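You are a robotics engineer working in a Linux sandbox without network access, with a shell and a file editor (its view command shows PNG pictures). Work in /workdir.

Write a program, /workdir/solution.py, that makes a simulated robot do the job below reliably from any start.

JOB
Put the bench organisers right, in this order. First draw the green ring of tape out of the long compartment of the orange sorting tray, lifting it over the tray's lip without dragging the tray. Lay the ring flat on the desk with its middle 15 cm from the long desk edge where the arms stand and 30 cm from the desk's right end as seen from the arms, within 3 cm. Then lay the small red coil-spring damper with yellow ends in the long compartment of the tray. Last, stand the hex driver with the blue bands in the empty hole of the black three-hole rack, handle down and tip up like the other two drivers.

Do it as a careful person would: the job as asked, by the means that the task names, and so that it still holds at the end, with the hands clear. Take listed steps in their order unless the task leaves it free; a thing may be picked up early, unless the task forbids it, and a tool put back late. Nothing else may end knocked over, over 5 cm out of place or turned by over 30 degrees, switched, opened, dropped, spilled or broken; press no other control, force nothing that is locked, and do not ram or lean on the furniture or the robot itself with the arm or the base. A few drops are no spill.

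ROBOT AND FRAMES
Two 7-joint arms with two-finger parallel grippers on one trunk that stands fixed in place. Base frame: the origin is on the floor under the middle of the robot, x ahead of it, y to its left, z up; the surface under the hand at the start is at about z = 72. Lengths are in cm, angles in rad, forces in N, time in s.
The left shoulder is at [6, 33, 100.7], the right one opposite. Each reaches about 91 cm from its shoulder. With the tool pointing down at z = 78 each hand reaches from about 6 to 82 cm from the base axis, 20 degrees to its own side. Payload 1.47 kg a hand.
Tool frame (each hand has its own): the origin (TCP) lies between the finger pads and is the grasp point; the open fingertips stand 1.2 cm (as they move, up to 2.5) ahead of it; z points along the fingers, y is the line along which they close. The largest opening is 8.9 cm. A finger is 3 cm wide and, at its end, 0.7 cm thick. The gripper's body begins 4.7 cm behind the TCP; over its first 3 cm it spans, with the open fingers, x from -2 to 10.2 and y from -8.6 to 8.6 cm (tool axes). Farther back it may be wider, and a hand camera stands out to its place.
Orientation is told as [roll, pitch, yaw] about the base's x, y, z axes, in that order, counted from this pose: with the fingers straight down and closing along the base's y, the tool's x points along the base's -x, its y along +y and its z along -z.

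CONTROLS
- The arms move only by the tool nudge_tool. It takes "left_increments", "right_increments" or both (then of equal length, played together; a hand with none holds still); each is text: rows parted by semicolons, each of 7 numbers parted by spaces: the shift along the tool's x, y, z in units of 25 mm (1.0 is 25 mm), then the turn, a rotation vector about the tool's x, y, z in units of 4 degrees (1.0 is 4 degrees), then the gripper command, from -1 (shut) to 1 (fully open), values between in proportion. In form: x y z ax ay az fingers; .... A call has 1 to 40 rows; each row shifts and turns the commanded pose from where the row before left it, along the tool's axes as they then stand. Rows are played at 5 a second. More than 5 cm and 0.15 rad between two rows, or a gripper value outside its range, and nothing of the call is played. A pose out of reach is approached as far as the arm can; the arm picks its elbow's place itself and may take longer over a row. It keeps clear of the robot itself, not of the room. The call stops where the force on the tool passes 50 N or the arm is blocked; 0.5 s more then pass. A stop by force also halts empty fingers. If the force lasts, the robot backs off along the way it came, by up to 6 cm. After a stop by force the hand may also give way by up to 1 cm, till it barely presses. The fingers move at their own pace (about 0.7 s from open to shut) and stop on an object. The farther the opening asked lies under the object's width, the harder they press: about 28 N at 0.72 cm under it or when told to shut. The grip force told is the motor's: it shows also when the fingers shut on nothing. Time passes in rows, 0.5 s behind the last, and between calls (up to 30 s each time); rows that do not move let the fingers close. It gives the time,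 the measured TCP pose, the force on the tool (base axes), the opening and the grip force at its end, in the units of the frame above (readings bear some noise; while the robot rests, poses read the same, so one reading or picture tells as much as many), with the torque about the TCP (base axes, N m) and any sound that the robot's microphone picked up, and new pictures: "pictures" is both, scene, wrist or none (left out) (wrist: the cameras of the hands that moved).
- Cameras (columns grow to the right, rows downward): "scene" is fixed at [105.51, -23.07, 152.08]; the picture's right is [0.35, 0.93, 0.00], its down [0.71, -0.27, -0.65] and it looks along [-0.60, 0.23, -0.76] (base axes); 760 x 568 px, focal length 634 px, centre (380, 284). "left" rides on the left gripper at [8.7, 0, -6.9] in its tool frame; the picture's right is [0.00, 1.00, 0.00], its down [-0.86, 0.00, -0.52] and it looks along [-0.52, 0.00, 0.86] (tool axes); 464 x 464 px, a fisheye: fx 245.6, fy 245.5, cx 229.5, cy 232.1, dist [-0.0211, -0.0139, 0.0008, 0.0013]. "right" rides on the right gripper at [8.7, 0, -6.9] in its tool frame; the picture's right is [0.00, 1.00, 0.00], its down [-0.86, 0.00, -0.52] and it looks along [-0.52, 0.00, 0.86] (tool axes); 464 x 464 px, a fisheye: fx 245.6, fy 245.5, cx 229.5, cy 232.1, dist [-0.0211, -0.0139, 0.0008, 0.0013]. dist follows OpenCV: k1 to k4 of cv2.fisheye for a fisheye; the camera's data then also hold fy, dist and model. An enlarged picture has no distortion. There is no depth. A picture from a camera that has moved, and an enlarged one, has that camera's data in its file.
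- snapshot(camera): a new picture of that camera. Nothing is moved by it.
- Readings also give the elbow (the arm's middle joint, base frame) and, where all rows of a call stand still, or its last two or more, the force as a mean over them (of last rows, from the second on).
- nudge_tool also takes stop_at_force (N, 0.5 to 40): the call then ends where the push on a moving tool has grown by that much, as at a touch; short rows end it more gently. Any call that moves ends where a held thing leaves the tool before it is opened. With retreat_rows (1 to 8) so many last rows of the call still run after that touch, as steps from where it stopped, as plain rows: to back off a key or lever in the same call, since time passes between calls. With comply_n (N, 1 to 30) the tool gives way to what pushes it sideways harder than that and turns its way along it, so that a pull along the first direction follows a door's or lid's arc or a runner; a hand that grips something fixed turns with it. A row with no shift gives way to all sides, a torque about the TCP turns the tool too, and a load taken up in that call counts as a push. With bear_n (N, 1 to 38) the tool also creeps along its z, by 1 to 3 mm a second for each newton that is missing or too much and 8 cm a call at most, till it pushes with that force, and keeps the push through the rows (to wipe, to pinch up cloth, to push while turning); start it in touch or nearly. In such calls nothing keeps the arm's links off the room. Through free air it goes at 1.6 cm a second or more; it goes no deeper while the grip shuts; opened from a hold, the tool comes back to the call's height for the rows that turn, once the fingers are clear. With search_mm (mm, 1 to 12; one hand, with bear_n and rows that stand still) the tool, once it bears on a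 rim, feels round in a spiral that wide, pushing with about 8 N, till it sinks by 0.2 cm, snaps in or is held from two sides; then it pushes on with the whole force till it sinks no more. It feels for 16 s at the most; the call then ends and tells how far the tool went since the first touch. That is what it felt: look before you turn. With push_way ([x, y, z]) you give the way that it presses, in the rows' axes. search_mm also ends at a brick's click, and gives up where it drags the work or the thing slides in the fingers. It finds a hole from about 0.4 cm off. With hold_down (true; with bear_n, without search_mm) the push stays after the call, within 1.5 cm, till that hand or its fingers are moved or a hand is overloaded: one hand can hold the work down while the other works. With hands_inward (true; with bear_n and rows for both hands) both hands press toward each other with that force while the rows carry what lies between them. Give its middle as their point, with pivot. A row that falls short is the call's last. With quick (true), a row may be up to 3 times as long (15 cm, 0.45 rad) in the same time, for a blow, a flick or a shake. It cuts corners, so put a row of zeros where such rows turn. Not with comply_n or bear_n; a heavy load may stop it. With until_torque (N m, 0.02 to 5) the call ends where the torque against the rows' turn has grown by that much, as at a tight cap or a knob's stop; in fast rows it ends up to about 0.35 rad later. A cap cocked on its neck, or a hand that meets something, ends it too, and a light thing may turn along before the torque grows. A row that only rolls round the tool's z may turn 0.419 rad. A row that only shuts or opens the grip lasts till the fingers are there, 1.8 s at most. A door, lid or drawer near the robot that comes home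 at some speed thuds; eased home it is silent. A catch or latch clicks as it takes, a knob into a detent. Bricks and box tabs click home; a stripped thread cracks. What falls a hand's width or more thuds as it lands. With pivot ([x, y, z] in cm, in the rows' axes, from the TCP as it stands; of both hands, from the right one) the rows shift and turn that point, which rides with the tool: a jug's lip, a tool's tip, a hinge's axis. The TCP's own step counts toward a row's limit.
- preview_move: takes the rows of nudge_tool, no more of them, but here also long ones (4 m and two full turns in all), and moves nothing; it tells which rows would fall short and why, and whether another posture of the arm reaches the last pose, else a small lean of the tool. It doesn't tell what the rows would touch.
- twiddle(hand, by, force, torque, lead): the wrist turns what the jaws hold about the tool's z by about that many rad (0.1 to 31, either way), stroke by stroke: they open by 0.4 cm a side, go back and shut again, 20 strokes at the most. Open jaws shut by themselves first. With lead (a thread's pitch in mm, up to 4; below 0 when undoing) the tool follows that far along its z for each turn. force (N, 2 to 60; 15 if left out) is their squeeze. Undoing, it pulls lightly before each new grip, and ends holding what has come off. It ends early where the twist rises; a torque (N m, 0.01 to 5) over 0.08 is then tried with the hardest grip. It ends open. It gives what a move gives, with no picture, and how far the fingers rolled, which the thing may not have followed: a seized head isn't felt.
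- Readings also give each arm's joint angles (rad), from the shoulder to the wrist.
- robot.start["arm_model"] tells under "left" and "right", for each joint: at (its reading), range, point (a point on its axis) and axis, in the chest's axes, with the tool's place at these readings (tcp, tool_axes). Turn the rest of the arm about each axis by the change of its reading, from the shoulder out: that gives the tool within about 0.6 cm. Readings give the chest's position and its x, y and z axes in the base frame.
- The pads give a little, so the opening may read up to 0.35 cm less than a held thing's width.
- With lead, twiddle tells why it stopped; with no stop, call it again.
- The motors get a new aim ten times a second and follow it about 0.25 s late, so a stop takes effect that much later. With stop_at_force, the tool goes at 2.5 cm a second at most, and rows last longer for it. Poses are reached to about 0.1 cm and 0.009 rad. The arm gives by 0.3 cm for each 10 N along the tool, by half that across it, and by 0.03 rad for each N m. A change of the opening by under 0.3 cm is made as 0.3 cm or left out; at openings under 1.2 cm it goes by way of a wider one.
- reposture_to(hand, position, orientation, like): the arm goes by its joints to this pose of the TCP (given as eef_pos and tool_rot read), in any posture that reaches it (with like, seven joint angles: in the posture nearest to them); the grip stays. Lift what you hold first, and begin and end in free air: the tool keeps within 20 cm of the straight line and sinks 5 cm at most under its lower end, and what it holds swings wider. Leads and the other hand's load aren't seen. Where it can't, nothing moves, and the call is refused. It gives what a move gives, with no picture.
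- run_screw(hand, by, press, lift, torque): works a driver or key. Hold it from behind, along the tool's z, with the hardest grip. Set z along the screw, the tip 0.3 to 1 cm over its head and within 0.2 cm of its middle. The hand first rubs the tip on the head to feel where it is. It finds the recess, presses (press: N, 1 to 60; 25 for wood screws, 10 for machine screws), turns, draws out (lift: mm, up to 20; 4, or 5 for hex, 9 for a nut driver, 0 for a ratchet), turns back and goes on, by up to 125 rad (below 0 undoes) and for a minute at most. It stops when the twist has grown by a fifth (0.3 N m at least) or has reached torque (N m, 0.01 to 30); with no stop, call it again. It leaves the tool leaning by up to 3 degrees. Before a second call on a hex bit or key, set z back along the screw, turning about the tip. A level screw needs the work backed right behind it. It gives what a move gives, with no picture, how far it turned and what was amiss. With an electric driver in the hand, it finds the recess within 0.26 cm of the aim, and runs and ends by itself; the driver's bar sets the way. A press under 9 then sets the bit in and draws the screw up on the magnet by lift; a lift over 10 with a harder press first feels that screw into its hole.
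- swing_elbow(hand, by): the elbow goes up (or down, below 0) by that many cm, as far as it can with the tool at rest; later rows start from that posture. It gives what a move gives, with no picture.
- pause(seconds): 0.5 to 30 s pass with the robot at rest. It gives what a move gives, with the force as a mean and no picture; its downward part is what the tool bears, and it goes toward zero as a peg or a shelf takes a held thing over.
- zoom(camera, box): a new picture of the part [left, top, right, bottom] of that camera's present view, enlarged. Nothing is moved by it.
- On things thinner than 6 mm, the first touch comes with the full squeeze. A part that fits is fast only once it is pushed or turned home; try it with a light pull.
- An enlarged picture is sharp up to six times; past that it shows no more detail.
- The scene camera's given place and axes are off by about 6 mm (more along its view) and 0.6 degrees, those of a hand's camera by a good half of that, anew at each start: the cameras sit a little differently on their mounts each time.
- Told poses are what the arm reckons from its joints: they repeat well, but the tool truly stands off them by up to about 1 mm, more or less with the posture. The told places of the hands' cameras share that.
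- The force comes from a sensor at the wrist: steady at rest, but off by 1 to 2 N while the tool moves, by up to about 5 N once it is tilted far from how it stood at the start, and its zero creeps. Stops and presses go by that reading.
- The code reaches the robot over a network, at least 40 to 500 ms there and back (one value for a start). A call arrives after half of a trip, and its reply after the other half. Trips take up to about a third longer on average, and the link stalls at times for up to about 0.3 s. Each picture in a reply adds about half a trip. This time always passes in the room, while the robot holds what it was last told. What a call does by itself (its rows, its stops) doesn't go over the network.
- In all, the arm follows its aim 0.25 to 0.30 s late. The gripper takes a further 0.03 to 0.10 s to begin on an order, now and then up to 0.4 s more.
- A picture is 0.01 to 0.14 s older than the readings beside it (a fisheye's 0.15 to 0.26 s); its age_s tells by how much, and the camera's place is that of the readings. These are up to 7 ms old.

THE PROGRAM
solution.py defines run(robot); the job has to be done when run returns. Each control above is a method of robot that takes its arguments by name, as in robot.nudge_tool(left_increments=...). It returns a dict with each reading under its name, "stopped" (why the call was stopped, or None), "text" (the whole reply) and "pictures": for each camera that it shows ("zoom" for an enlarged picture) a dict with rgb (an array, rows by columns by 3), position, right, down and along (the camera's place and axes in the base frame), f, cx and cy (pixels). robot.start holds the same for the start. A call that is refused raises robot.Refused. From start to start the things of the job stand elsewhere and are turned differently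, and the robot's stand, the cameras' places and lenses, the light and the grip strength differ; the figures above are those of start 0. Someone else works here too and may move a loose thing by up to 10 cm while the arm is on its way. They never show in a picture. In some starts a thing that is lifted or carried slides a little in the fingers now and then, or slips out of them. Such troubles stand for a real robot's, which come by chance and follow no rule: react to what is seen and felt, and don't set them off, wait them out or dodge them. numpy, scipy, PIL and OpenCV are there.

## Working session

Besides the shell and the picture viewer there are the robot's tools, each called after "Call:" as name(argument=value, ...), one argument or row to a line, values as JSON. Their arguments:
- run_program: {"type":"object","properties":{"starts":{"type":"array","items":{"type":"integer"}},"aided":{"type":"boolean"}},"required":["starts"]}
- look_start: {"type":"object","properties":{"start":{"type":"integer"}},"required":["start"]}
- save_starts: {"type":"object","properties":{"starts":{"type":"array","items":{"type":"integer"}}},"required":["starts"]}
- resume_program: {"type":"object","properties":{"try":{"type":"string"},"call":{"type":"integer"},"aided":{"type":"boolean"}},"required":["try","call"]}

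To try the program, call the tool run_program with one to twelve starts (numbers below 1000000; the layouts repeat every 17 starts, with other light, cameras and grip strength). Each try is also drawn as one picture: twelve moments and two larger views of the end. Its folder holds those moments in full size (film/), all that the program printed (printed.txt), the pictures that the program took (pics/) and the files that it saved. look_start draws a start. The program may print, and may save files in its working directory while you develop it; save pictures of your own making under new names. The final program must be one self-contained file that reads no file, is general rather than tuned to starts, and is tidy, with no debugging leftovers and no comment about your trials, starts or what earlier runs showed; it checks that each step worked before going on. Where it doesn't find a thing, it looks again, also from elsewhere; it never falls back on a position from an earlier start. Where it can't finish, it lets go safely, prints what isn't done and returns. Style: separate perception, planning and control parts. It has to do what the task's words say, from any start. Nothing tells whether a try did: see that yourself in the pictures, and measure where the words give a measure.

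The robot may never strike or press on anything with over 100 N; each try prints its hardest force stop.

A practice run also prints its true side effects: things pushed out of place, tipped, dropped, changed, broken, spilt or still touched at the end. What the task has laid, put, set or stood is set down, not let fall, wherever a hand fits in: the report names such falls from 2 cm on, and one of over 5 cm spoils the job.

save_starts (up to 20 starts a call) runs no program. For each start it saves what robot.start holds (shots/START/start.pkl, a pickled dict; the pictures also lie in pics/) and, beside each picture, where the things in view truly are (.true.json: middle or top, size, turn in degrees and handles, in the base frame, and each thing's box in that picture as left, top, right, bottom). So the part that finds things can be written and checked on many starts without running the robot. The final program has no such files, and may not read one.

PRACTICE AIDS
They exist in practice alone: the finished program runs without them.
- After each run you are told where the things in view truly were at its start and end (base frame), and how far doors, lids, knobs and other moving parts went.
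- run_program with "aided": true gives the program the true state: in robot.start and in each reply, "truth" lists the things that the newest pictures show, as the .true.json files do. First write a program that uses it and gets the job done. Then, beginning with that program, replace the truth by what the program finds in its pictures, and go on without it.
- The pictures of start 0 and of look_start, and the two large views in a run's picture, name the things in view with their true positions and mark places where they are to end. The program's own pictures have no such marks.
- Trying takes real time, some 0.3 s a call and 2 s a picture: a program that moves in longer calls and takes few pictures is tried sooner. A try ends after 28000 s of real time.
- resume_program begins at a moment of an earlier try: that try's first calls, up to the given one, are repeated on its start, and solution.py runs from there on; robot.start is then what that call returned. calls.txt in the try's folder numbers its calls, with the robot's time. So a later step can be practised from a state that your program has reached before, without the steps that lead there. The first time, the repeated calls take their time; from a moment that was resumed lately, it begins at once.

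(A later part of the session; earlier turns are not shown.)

Call:
run_program(
  starts=[21,31,32,33],
  aided=true,
)

```text
start 21: the program ran to its end; ended at 212 s after 125 calls; force stops 0; side effects: none; picture: runs/013_start21/film.png
truly, at the start (base frame, cm): insulating tape middle [38.7, 10.0, 73.3], turned -90.0 degrees; desk front top [32.0, 38.0, 72.0], turned -90.0 degrees; spare damper middle [41.0, 36.1, 72.7], turned -95.0 degrees; sorting tray top [38.7, 10.0, 72.4], turned -90.0 degrees; blue banded hex driver middle [30.4, -22.0, 72.8], turned -90.0 degrees; left rack hole top [63.0, -28.8, 72.4], turned -90.0 degrees; bottle cap middle [62.5, -19.0, 82.7], turned -90.0 degrees; shock oil bottle middle [62.5, -19.0, 77.6], turned -90.0 degrees; red banded hex driver middle [63.0, -32.0, 80.8], turned -90.0 degrees; silver banded hex driver middle [63.0, -35.2, 80.8], turned -90.0 degrees; driver rack middle [63.0, -32.0, 74.5], turned -90.0 degrees; dusting brush middle [53.0, -20.0, 72.8], turned -82.0 degrees; kitchen scale tare button middle [68.4, -15.5, 73.9], slid to -0.0 (shut 0.0, open 0.2); cleaning toothbrush middle [48.5, -20.0, 72.8], turned -87.0 degrees; cell checker middle [53.0, 11.0, 73.2], turned -98.0 degrees; sorting tray middle [35.0, 10.0, 73.1], turned -90.0 degrees
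truly, at the end (base frame, cm): insulating tape middle [33.0, -10.6, 72.9], turned -90.0 degrees; desk front top [32.0, 38.0, 72.0], turned -90.0 degrees; spare damper middle [38.5, 9.8, 73.1], turned -90.0 degrees; sorting tray top [38.7, 10.0, 72.4], turned -90.0 degrees; blue banded hex driver middle [63.0, -28.9, 80.8], turned 14.0 degrees; left rack hole top [63.0, -28.8, 72.4], turned -90.0 degrees; large sealing ring middle [53.6, 66.3, 72.9], turned -90.0 degrees; socket spanner middle [57.1, 69.7, 73.2], turned -125.0 degrees; wheel nut middle [51.6, 34.3, 72.7], turned -90.0 degrees; motor mount middle [55.0, 73.1, 73.2], turned -110.0 degrees; bag zip strip middle [61.1, 58.5, 72.5], turned -90.0 degrees; wheel nut middle [51.6, 32.6, 72.7], turned -70.0 degrees; wheel nut middle [53.4, 34.3, 72.7], turned -50.0 degrees; parts dish middle [52.5, 33.4, 72.8], turned -90.0 degrees; wheel nut middle [53.4, 32.6, 72.7], turned -30.0 degrees; foam tape pad middle [55.5, 77.9, 73.2], turned -118.0 degrees
truly, parts that move: kitchen scale tare button slides from 0 (shut) to 2 (open) mm: -0 at the start, -0 to -0 on the way, -0 at the end; charger mode dial turns from -35 (shut) to 35 (open) degrees: 35 at the start, 35 to 35 on the way, 35 at the end; charger start button slides from 0 (shut) to 2 (open) mm: -0 at the start, -0 to -0 on the way, -0 at the end
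Setback: stopped in row 15 (right hand): the held thing left the tool
All three steps are done.

start 31: the program ran to its end; ended at 195 s after 97 calls; force stops 0; side effects: none; picture: runs/013_start31/film.png
truly, at the start (base frame, cm): insulating tape middle [69.8, 15.1, 73.3], turned -135.0 degrees; desk front top [84.8, 39.6, 72.0], turned -135.0 degrees; spare damper middle [74.4, 43.2, 72.7], turned -59.0 degrees; sorting tray top [69.8, 15.1, 72.4], turned -135.0 degrees; blue banded hex driver middle [41.3, -1.7, 72.8], turned -135.0 degrees; left rack hole top [59.5, -29.5, 72.4], turned -135.0 degrees; bottle cap middle [66.1, -22.3, 82.7], turned -135.0 degrees; ball bearing middle [61.3, 17.5, 72.6], turned -135.0 degrees; ball bearing middle [62.2, 19.8, 72.6], turned -135.0 degrees; red banded hex driver middle [57.3, -31.8, 80.8], turned -135.0 degrees; silver banded hex driver middle [55.0, -34.1, 80.8], turned -135.0 degrees; cleaning toothbrush middle [55.5, -13.1, 72.8], turned -132.0 degrees; ball bearing middle [63.8, 17.1, 72.6], turned -135.0 degrees; dusting brush middle [58.7, -16.3, 72.8], turned -127.0 degrees; rod end middle [66.6, 24.0, 72.6], turned -115.0 degrees; rod end middle [66.9, 20.9, 72.6], turned -60.0 degrees
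truly, at the end (base frame, cm): insulating tape middle [51.4, 4.5, 72.9], turned -135.0 degrees; desk front top [84.8, 39.6, 72.0], turned -135.0 degrees; spare damper middle [69.6, 14.8, 73.1], turned -135.0 degrees; sorting tray top [69.8, 15.1, 72.4], turned -135.0 degrees; blue banded hex driver middle [59.6, -29.4, 80.8], turned 47.0 degrees; left rack hole top [59.6, -29.5, 72.4], turned -135.0 degrees; silver banded hex driver middle [55.0, -34.1, 80.8], turned -135.0 degrees; red banded hex driver middle [57.3, -31.8, 80.8], turned -135.0 degrees
truly, parts that move: kitchen scale tare button slides from 0 (shut) to 2 (open) mm: -0 at the start, -0 to -0 on the way, -0 at the end
All three steps are done.

start 32: the program ran to its end; ended at 291 s after 180 calls; force stops 0; side effects: none; picture: runs/013_start32/film.png
truly, at the start (base frame, cm): insulating tape middle [38.7, 15.0, 73.3], turned -90.0 degrees; desk front top [32.0, 43.0, 72.0], turned -90.0 degrees; spare damper middle [38.7, 29.7, 72.7], turned 169.0 degrees; sorting tray top [38.7, 15.0, 72.4], turned -90.0 degrees; blue banded hex driver middle [30.4, -17.0, 72.8], turned -90.0 degrees; left rack hole top [63.0, -23.8, 72.4], turned -90.0 degrees; bottle cap middle [62.5, -14.0, 82.7], turned -90.0 degrees; red banded hex driver middle [63.0, -27.0, 80.8], turned -90.0 degrees; silver banded hex driver middle [63.0, -30.2, 80.8], turned -90.0 degrees; shock oil bottle middle [62.5, -14.0, 77.6], turned -90.0 degrees; dusting brush middle [53.0, -15.0, 72.8], turned -82.0 degrees; driver rack middle [63.0, -27.0, 74.5], turned -90.0 degrees; cleaning toothbrush middle [48.5, -15.0, 72.8], turned -87.0 degrees; kitchen scale tare button middle [68.4, -10.5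, 73.9], slid to -0.0 (shut 0.0, open 0.2); sponge middle [53.0, 4.0, 73.6]; sorting tray middle [35.0, 15.0, 73.1], turned -90.0 degrees
truly, at the end (base frame, cm): insulating tape middle [33.6, -3.3, 72.9], turned -90.0 degrees; desk front top [32.0, 43.0, 72.0], turned -90.0 degrees; spare damper middle [39.2, 15.3, 73.1], turned 91.0 degrees; sorting tray top [38.7, 15.0, 72.4], turned -90.0 degrees; blue banded hex driver middle [63.1, -24.1, 80.8], turned 89.0 degrees; left rack hole top [63.0, -23.8, 72.4], turned -90.0 degrees; wheel nut middle [51.6, 37.6, 72.7], turned -70.0 degrees; parts dish middle [52.5, 38.4, 72.8], turned -90.0 degrees; large sealing ring middle [53.6, 71.3, 72.9], turned -90.0 degrees; wheel nut middle [53.4, 37.6, 72.7], turned -30.0 degrees; bag zip strip middle [61.1, 63.5, 72.5], turned -90.0 degrees; socket spanner middle [57.1, 74.7, 73.2], turned -125.0 degrees; motor mount middle [55.0, 78.1, 73.2], turned -110.0 degrees
truly, parts that move: kitchen scale tare button slides from 0 (shut) to 2 (open) mm: -0 at the start, -0 to -0 on the way, -0 at the end; charger start button slides from 0 (shut) to 2 (open) mm: -0 at the start, -0 to -0 on the way, -0 at the end; charger mode dial turns from -35 (shut) to 35 (open) degrees: 35 at the start, 35 to 35 on the way, 35 at the end
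Setback: the blue-banded driver is not where it was seen
Setback: stopped in row 4 (right hand): the held thing left the tool
Setback: stopped in row 8 (left hand): the held thing left the tool
All three steps are done.

start 33: the program ran to its end; ended at 194 s after 127 calls; force stops 0; side effects: none; picture: runs/013_start33/film.png
truly, at the start (base frame, cm): insulating tape middle [38.7, 10.0, 73.3], turned -90.0 degrees; desk front top [32.0, 38.0, 72.0], turned -90.0 degrees; spare damper middle [37.6, 52.3, 72.7], turned -162.0 degrees; sorting tray top [38.7, 10.0, 72.4], turned -90.0 degrees; blue banded hex driver middle [30.4, -22.0, 72.8], turned -90.0 degrees; left rack hole top [63.0, -28.8, 72.4], turned -90.0 degrees; bottle cap middle [62.5, -19.0, 82.7], turned -90.0 degrees; shock oil bottle middle [62.5, -19.0, 77.6], turned -90.0 degrees; charger mode dial middle [64.2, 21.4, 77.0], turned to 35.0 degrees (shut -35.0, open 35.0); dusting brush middle [53.0, -20.0, 72.8], turned -82.0 degrees; cleaning toothbrush middle [48.5, -20.0, 72.8], turned -87.0 degrees; charger start button middle [64.2, 18.1, 76.2], slid to -0.0 (shut 0.0, open 0.2); cell checker middle [53.0, 11.0, 73.2], turned -98.0 degrees; balance board middle [58.5, 27.5, 72.8], turned -90.0 degrees; red banded hex driver middle [63.0, -32.0, 80.8], turned -90.0 degrees; wheel nut middle [51.6, 32.6, 72.7], turned -70.0 degrees
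truly, at the end (base frame, cm): insulating tape middle [32.8, -9.9, 72.9], turned -90.0 degrees; desk front top [32.0, 38.0, 72.0], turned -90.0 degrees; spare damper middle [38.4, 9.9, 73.1], turned -90.0 degrees; sorting tray top [38.7, 10.0, 72.4], turned -90.0 degrees; blue banded hex driver middle [63.1, -28.8, 80.8], turned 106.0 degrees; left rack hole top [63.0, -28.8, 72.4], turned -90.0 degrees; large sealing ring middle [53.6, 66.3, 72.9], turned -90.0 degrees; small sealing ring middle [55.9, 66.5, 73.0], turned -89.0 degrees; socket spanner middle [57.1, 69.7, 73.2], turned -125.0 degrees; wheel nut middle [51.6, 34.3, 72.7], turned -90.0 degrees; motor mount middle [55.0, 73.1, 73.2], turned -110.0 degrees; bag zip strip middle [61.1, 58.5, 72.5], turned -90.0 degrees; parts dish middle [52.5, 33.4, 72.8], turned -90.0 degrees; foam tape pad middle [55.5, 77.9, 73.2], turned -118.0 degrees
truly, parts that move: charger mode dial turns from -35 (shut) to 35 (open) degrees: 35 at the start, 35 to 35 on the way, 35 at the end; charger start button slides from 0 (shut) to 2 (open) mm: -0 at the start, -0 to -0 on the way, -0 at the end; kitchen scale tare button slides from 0 (shut) to 2 (open) mm: -0 at the start, -0 to -0 on the way, -0 at the end
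Setback: the blue-banded driver is not where it was seen
All three steps are done.
```

```bash
cd /workdir; ls; ls dev; cat dev/build.sh; cat dev/brief.sh
```

```text
dev
dev_bak1
pics
runs
shots
solution.py
start0
view
aided_job.py
brief.sh
build.sh
data.py
ed.py
kin0.py
lib.py
probe2.py
probe3.py
probe4.py
probe5.py
probe6.py
s0_head.py
s1a_camera.py
s1b_things.py
s1c_desk.py
s2_planning.py
s3_control.py
s4_job.py
show.py
t_col.py
t_desk.py
t_find.py
t_height.py
t_plan.py
t_plan2.py
t_plan3.py
t_plan4.py
t_plan5.py
t_plan6.py
t_plan7.py
t_plan8.py
t_seat.py
tile.py
wrap.py
#!/bin/bash
# build.sh [dev]
cd /workdir/dev; python3 - "$@" <<'P'
import sys,re
s='\n\n\n'.join(open(n+'.py').read().strip('\n') for n in ['s0_head','s1a_camera','s1b_things','s1c_desk','s2_planning','s3_control','s4_job'])+'\n'
if len(sys.argv)>1: s+=open('wrap.py').read()
else: s=re.sub(r'(?m)^ *DEBUG\(.*\n','',s)
open('../solution.py','w').write(s); compile(s,'solution','exec'); print(len(s.splitlines()),'lines')
P
#!/bin/bash
# brief.sh run-glob [pattern]
cd /workdir/runs; for d in $1; do echo "== $d"; grep -v "^nud\|^rep" $d/log.txt | grep -E "${2:-!!|\*moved|rank|seat|poke|stood|rack check|goal|hole \[}" | cut -c1-150; done
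```

```bash
cd /workdir/dev; cat s0_head.py s1a_camera.py s1b_things.py
```

```text
"""Put the bench organisers right.

1. Lift the green tape ring out of the tray and lay it at the asked place on the desk.
2. Lay the red damper in the tray's long compartment.
3. Stand the blue-banded hex driver in the rack's empty hole.

The parts of this file: geometry, perception, planning, control, and the job itself.
Lengths are in cm, angles in rad, and places in the robot's base frame.
"""
from dataclasses import dataclass, replace

import cv2
import numpy as np
from scipy.spatial.transform import Rotation

# ======================================================================================
# The things of the job, the robot's hand, and geometry
# ======================================================================================

DESK_Z = 72.0
TAPE_FROM_EDGE, TAPE_FROM_END = 15.0, 30.0

TAPE_RADIUS, TAPE_CORE_RADIUS, TAPE_HEIGHT = 3.1, 2.05, 1.9
TRAY_LENGTH, TRAY_WIDTH, TRAY_HEIGHT, TRAY_FLOOR = 15.0, 13.0, 2.2, 0.4
BAY_OFFSET, BAY_LENGTH, BAY_WIDTH = 3.7, 12.4, 7.0     # the tray's long compartment
DAMPER_RADIUS, DAMPER_END = 0.7, 2.2                   # its yellow ends, from its middle
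DRIVER_LENGTH, DRIVER_RADIUS = 16.8, 0.8
DRIVER_SHAFT, DRIVER_TOP_BAND, DRIVER_END_BANDS = 2.3, -0.25, -7.0      # from its middle toward its tip
RACK_LENGTH, RACK_WIDTH, RACK_HEIGHT, RACK_FLOOR = 10.0, 4.0, 5.0, 0.4
HOLE_SIZE, HOLE_PITCH = 2.1, 3.2
STANDING_BAND = RACK_FLOOR + DRIVER_LENGTH / 2 + DRIVER_TOP_BAND - RACK_HEIGHT      # over the rack's top

FULL_OPENING = 8.9
FINGER_HALF_WIDTH = 1.5
CAMERA_IN_TOOL = np.array([8.7, 0.0, -6.9])

UP = np.array([0.0, 0.0, 1.0])
FINGERS_DOWN = np.diag([-1.0, 1.0, -1.0])


def wrap(angle, period=2 * np.pi):
    return (angle + period / 2) % period - period / 2


def heading(angle):
    return np.array([np.cos(angle), np.sin(angle), 0.0])


def bearing(vector):
    return float(np.arctan2(vector[1], vector[0]))


def at_height(point, z):
    return np.array([point[0], point[1], z], float)


def flat_distance(a, b):
    return float(np.hypot(a[0] - b[0], a[1] - b[1]))


def finger_reach(opening):
    """How far the fingertips stand ahead of the TCP; they swing on an arc as they close."""
    return float(np.interp(opening, [0.0, 1.6, 3.6, 6.2, 8.0, 8.9], [2.47, 2.55, 2.5, 2.12, 1.6, 1.25]))


@dataclass(frozen=True, eq=False)
class Pose:
    """A tool pose: the roll tilts the closing line out of the level, and the pitch turns about that line.

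    The yaw is not wrapped: it tells the way round.
    """
    pos: np.ndarray
    yaw: float
    pitch: float = 0.0
    roll: float = 0.0

    @property
    def axes(self):
        return Rotation.from_euler("ZXY", [self.yaw, self.roll, self.pitch]).as_matrix() @ FINGERS_DOWN

    @property
    def angles(self):
        return np.array([self.yaw, self.pitch, self.roll])

    def moved(self, shift):
        return replace(self, pos=self.pos + shift)

    def at(self, z):
        return replace(self, pos=at_height(self.pos, z))

    def steps_to(self, goal, shift, turn):
        """Evenly spaced poses up to the goal, no farther apart than shift and turn."""
        way, swing = goal.pos - self.pos, goal.angles - self.angles
        count = max(1, int(np.ceil(max(np.linalg.norm(way) / shift, np.linalg.norm(swing) / turn))))
        return [Pose(self.pos + way * k / count, *(self.angles + swing * k / count)) for k in range(1, count)] + [goal]


def steps_along(start, poses, shift, turn):
    steps = []
    for before, after in zip([start, *poses], poses):
        steps += before.steps_to(after, shift, turn)
    return steps


# ======================================================================================
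# Perception: cameras and pictures
# ======================================================================================

@dataclass(frozen=True, eq=False)
class Camera:
    position: np.ndarray
    axes: np.ndarray          # columns: the picture's right, its down, and the line of sight
    focal: np.ndarray
    centre: np.ndarray
    size: tuple               # columns, rows
    fisheye: object           # the fisheye's coefficients, or None

    @classmethod
    def of(cls, picture):
        axes = np.column_stack([picture[key] for key in ("right", "down", "along")])
        return cls(np.array(picture["position"], float), Rotation.from_matrix(axes).as_matrix(),
                   np.array([picture["f"], picture.get("fy", picture["f"])], float),
                   np.array([picture["cx"], picture["cy"]], float), picture["rgb"].shape[1::-1],
                   np.array(picture["dist"], float) if picture.get("model") == "fisheye" else None)

    def project(self, points):
        """Pixels of points (..., 3); what lies behind the camera lands far outside the picture."""
        local = (np.asarray(points, float) - self.position) @ self.axes
        depth = np.maximum(local[..., 2:], 1e-3)
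        plane = local[..., :2] / depth
        if self.fisheye is not None:
            radius = np.linalg.norm(plane, axis=-1, keepdims=True) + 1e-9
            angle = np.arctan(radius)
            plane = plane / radius * angle * np.polyval([*self.fisheye[::-1], 1.0], angle ** 2)
        return np.where(local[..., 2:] > 1e-3, np.clip(plane * self.focal + self.centre, -1e4, 1e4), -1e4)

    def box_around(self, point, radius):
        """The part of the picture that shows a ball, for a zoom; None if it is out of view."""
        pixel = self.project(point)
        if np.any(pixel < 0) or np.any(pixel > self.size):
            return None
        span = radius * self.focal[0] / np.linalg.norm(point - self.position) / min(self.size)
        half = np.clip(span, 1 / 12, 0.35) * np.array(self.size)
        middle = np.clip(pixel, half, self.size - half)
        return [int(round(v)) for v in (*(middle - half), *(middle + half))]


GRID = 0.25              # spacing of the level grids on which pictures are searched
COLOURS = {"red": (355, 24, 0.45), "orange": (28, 22, 0.45), "yellow": (60, 22, 0.45),     # hue, spread, saturation
           "green": (130, 58, 0.3), "blue": (212, 32, 0.45)}


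def ramp(value, low, high):
    return np.clip((value - low) / (high - low), 0.0, 1.0)


class View:
    """A picture as layers: one for each colour (0 to 1), and "dark", on a log scale."""

    def __init__(self, picture):
        self.camera = Camera.of(picture)
        rgb = cv2.GaussianBlur(picture["rgb"].astype(np.float32), (0, 0), 0.7)
        top = rgb.max(axis=2)
        greyish = rgb[(top - rgb.min(axis=2) < 0.3 * top) & (top > 20) & (top < 220)]
        if len(greyish) > 1000:
            rgb /= np.median(greyish / greyish.mean(axis=1, keepdims=True), axis=0)
        hue, saturation, value = cv2.split(cv2.cvtColor(rgb, cv2.COLOR_RGB2HSV))
        saturation = saturation * value / (value + 15)
        self.layers = {name: ramp(saturation, 0.08, full) * ramp(np.abs(wrap(hue - middle, 360)), spread, spread / 2)
                       for name, (middle, spread, full) in COLOURS.items()}
        self.layers["dark"] = np.log(263 / (rgb.mean(axis=2) + 8))

    def sample(self, layer, points):
        """The layer's values at points (rows, columns, 3)."""
        pixels = self.camera.project(points).astype(np.float32)
        border = cv2.BORDER_REPLICATE if layer == "dark" else cv2.BORDER_CONSTANT
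        return np.concatenate([cv2.remap(self.layers[layer], part, None, cv2.INTER_LINEAR, borderMode=border)
                               for part in np.split(pixels, range(30000, len(pixels), 30000))])

    def spots(self, layer, area, size, count):
        """The points of a level grid where a spot of about this size stands out in the layer, the clearest first."""
        plan, blur = self.sample(layer, area), 0.3 * size / GRID
        relief = cv2.GaussianBlur(plan, (0, 0), blur) - cv2.GaussianBlur(plan, (0, 0), 2.5 * blur)
        peak = (relief > 0.01) & (relief >= cv2.dilate(relief, np.ones((7, 7))))
        return area[peak][np.argsort(-relief[peak])[:count]]


def lattice(xs, ys, z=0.0):
    """Points (len(xs), len(ys), 3) on a level grid."""
    return np.stack(np.meshgrid(np.array(xs, float), np.array(ys, float), [z], indexing="ij"), axis=-1)[:, :, 0]


# ======================================================================================
# Perception: finding the things
# ======================================================================================

@dataclass(frozen=True, eq=False)
class Sighting:
    pos: np.ndarray
    yaw: float
    score: float


class Guesses:
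    """Many guesses (x, y, yaw) at a thing's place, for reading a view at the thing's own points."""

    def __init__(self, view, places, z):
        self.view = view
        self.origin = np.c_[places[:, :2], np.full(len(places), z)][:, None]
        self.ahead = np.c_[np.cos(places[:, 2]), np.sin(places[:, 2]), np.zeros(len(places))][:, None]
        self.left = np.cross(UP, self.ahead)

    def read(self, layer, points, radius=0.0):
        """Values (guess, point). With a radius, the points lie on the seen side of a lying cylinder."""
        along, across, up = np.reshape(points, (-1, 3)).T[..., None]
        world = self.origin + along * self.ahead + across * self.left + up * UP
        if radius:
            toward = self.view.camera.position - self.origin
            toward -= self.ahead * np.sum(toward * self.ahead, axis=-1, keepdims=True)
            world += radius * toward / np.linalg.norm(toward, axis=-1, keepdims=True)
        return self.view.sample(layer, world)

    def mean(self, layer, points, radius=0.0):
        return self.read(layer, points, radius).mean(axis=1)


def all_of(*cues):
    """High only where every cue is."""
    return np.prod(np.clip(cues, 1e-4, None), axis=0) ** (1 / len(cues))


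def circle(radius, count=20):
    return radius * np.array([heading(angle) for angle in np.arange(count) * 2 * np.pi / count])


def sides(length, width, count):
    """Points (4, count, 3) along the sides of a rectangle, short of its corners."""
    run = np.linspace(-0.38, 0.38, count)
    return np.array([lattice([sign * length / 2], run * width)[0] for sign in (1, -1)]
                    + [lattice(run * length, [sign * width / 2])[:, 0] for sign in (1, -1)])


def match_tape(at):
    """A green ring round a core that is not green."""
    ring = at.read("green", circle(TAPE_CORE_RADIUS + 0.15)) + at.read("green", circle(TAPE_RADIUS - 0.3))
    quarters = (ring / 2 - at.read("green", circle(TAPE_CORE_RADIUS - 0.15))).reshape(len(ring), 4, -1).mean(axis=2)
    return all_of(*quarters.T) - at.mean("green", circle(1.0, 6))


def match_tray(at):
    """Orange up to the outline of a box, and not beyond it."""
    def orange(margin):
        rim = sides(TRAY_LENGTH + 2 * margin, TRAY_WIDTH + 2 * margin, 6)
        return np.minimum(at.read("orange", rim), at.read("orange", rim - TRAY_HEIGHT * UP))
    step = (orange(-0.2) + orange(-0.8) - orange(0.2) - orange(0.8)) / 2
    return np.clip(step.reshape(len(step), 4, -1).mean(axis=2), 0.0, None).mean(axis=1)


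def match_damper(at):
    """Two yellow ends with a red coil between them."""
    across = [-0.45, 0.0, 0.45]
    ends = [at.mean("yellow", lattice([sign * DAMPER_END], across), 0.4)
            - at.mean("yellow", lattice([sign * DAMPER_END], [-1.0, 1.0]), 0.4)
            - at.mean("yellow", lattice([sign * (DAMPER_END - 1.1), sign * (DAMPER_END + 1.1)], [0.0]), 0.4)
            for sign in (1, -1)]
    coil = np.linspace(-1.6, 1.6, 12)
    red = at.mean("red", lattice(coil, across), 0.4) - at.mean("red", lattice(coil[::2], [-1.1, 1.1]), 0.4)
    return all_of(*ends, 2 * red)


def match_driver(at):
    """Blue bands at both ends of a handle, and a thin copper shaft ahead of it."""
    bands = [at.mean("blue", lattice(np.add(middle, [-spread, 0, spread]), [-0.5, 0.0, 0.5]), 0.6)
             - at.mean("blue", lattice([middle], [-1.2, 1.2]), 0.6)
             - at.mean("blue", lattice([middle - 1.4, middle + 1.4], [0.0]), 0.6) / 2
             for middle, spread in ((DRIVER_TOP_BAND, 0.15), (DRIVER_END_BANDS, 0.45))]
    shaft = [at.mean("orange", lattice(run, [-0.06, 0.06])) - at.mean("orange", lattice(run, [-0.5, 0.5]))
             for run in np.linspace(DRIVER_SHAFT + 0.3, DRIVER_LENGTH / 2 - 0.3, 8).reshape(2, -1)]
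    return all_of(*bands, *shaft)


def match_square(at):
    """A dark square, the size of a hole of the rack, in an even and lighter frame."""
    step = sum(sign * at.read("dark", sides(HOLE_SIZE + margin, HOLE_SIZE + margin, 6))
               for sign, margin in ((-1, 0.2), (-1, 0.6), (1, -0.2), (1, -0.6))) / 2
    contrast = all_of(*step.reshape(len(step), 4, -1).mean(axis=2).T)
    unevenness = at.read("dark", sides(HOLE_SIZE + 0.9, HOLE_SIZE + 0.9, 4)).std(axis=1)
    return contrast / (contrast + 0.2 + 2 * unevenness)


def match_standing(at, colour, place):
    """The copper shaft of a driver that stands in the rack; with a colour, also its top band."""
    def ridge(layer, up, inner, outer):
        middle = np.array([place, 0.0, up])
        return at.read(layer, middle + circle(inner, 6)).max(axis=1) - at.mean(layer, middle + circle(outer, 6))
    shaft = np.mean([ridge("orange", STANDING_BAND + up, 0.15, 0.8) for up in (3.5, 5.0, 6.5)], axis=0)
    return all_of(shaft, ridge(colour, STANDING_BAND, 0.7, 1.9)) if colour else shaft


def match_neighbours(at):
    """Two drivers, one of them red-banded, that stand in line with a hole."""
    return np.max([all_of(match_standing(at, "red", red * HOLE_PITCH), match_standing(at, None, other * HOLE_PITCH))
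                   for red, other in ((1, 2), (2, 1), (1, -1))], axis=0)


def match_empty_hole(at):
    return all_of(match_square(at), match_neighbours(at))


def match_stood_driver(at):
    return match_standing(at, "blue", 0.0)


@dataclass(frozen=True)
class Kind:
    """How a thing is recognised."""
    name: str
    match: object       # scores guesses at its place
    z: float            # height of its origin
    radius: float       # of a ball that holds it
    layer: str          # the layer in which it shows as spots
    spot_size: float
    spots: tuple        # where they lie along its axis
    turns: int          # directions to try
    period: float       # the turn after which it looks the same
    sure: float         # the score that a close view of it reaches


TAPE = Kind("green tape ring", match_tape, DESK_Z + TRAY_FLOOR / 2 + TAPE_HEIGHT, 6.0,
            "green", 1.0, (2.55,), 36, 1e-9, 0.35)
TRAY = Kind("orange tray", match_tray, DESK_Z + TRAY_HEIGHT, 13.0,
            "orange", 1.0, (0.0, 3.5, 7.0), 36, np.pi, 0.48)
DAMPER = Kind("red damper", match_damper, DESK_Z + DAMPER_RADIUS, 6.0,
              "yellow", 1.0, (DAMPER_END,), 36, np.pi, 0.45)
DRIVER = Kind("blue-banded driver", match_driver, DESK_Z + DRIVER_RADIUS, 12.0,
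              "blue", 1.0, (DRIVER_TOP_BAND, DRIVER_END_BANDS), 120, 2 * np.pi, 0.38)
HOLE = Kind("rack's empty hole", match_empty_hole, DESK_Z + RACK_HEIGHT, 12.0,
            "dark", HOLE_SIZE, (0.0,), 120, 2 * np.pi, 0.55)


def climb(score, start, steps, rounds):
    """The best point near the start, by grids of five steps a side that shrink round the best so far."""
    offsets = np.stack(np.meshgrid(*[np.arange(-2, 3)] * len(start)), axis=-1).reshape(-1, len(start))
    offsets = offsets[np.argsort(np.abs(offsets).sum(axis=1))] * steps
    for k in range(rounds):
        points = start + offsets * 0.6 ** k
        scores = score(points)
        start = points[np.argmax(scores)]
    return start, float(scores.max())


def fit(view, match, pos, yaw, turn):
    """The best match within about a centimetre of a place; turn is the first step in yaw."""
    best, score = climb(lambda places: match(Guesses(view, places, pos[2])),
                        np.array([pos[0], pos[1], yaw]), np.array([0.25, 0.25, turn]), 7)
    return Sighting(at_height(best, pos[2]), best[2], score)


def find(view, kind, near, reach):
    """Places within reach of a point where the view shows something like the thing, the likeliest first."""
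    span = np.arange(-reach - kind.radius, reach + kind.radius, GRID)
    spots = view.spots(kind.layer, lattice(near[0] + span, near[1] + span, kind.z), kind.spot_size, 120)
    places = np.array([(*(spot - along * heading(yaw))[:2], yaw) for spot in spots for along in kind.spots
                       for yaw in np.arange(kind.turns) * 2 * np.pi / kind.turns]).reshape(-1, 3)
    places = places[np.linalg.norm(places[:, :2] - near[:2], axis=1) < reach]
    if len(places):
        places = places[np.argsort(-kind.match(Guesses(view, places, kind.z)))]
    sightings = []
    while len(places) and len(sightings) < 6:
        sightings.append(fit(view, kind.match, at_height(places[0], kind.z), places[0, 2], 3.0 / kind.turns))
        places = places[np.linalg.norm(places[:, :2] - places[0, :2], axis=1) > 1.5]
    return sorted(sightings, key=lambda seen: -seen.score)


def find_at_any_height(view, kind, near, reach):
    """The likeliest sighting in a close view, whose scale tells whether the thing lies on top of something."""
    sightings = [seen for rise in (0.0, 1.4, 2.4) for seen in find(view, replace(kind, z=kind.z + rise), near, reach)]
    return max(sightings, key=lambda seen: seen.score - 0.02 * seen.pos[2], default=None)


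def recognise(view, kind, near, reach):
    """The thing, where the view surely shows it within reach of a point; else None."""
    return next((seen for seen in find(view, kind, near, reach) if seen.score >= kind.sure), None)
```

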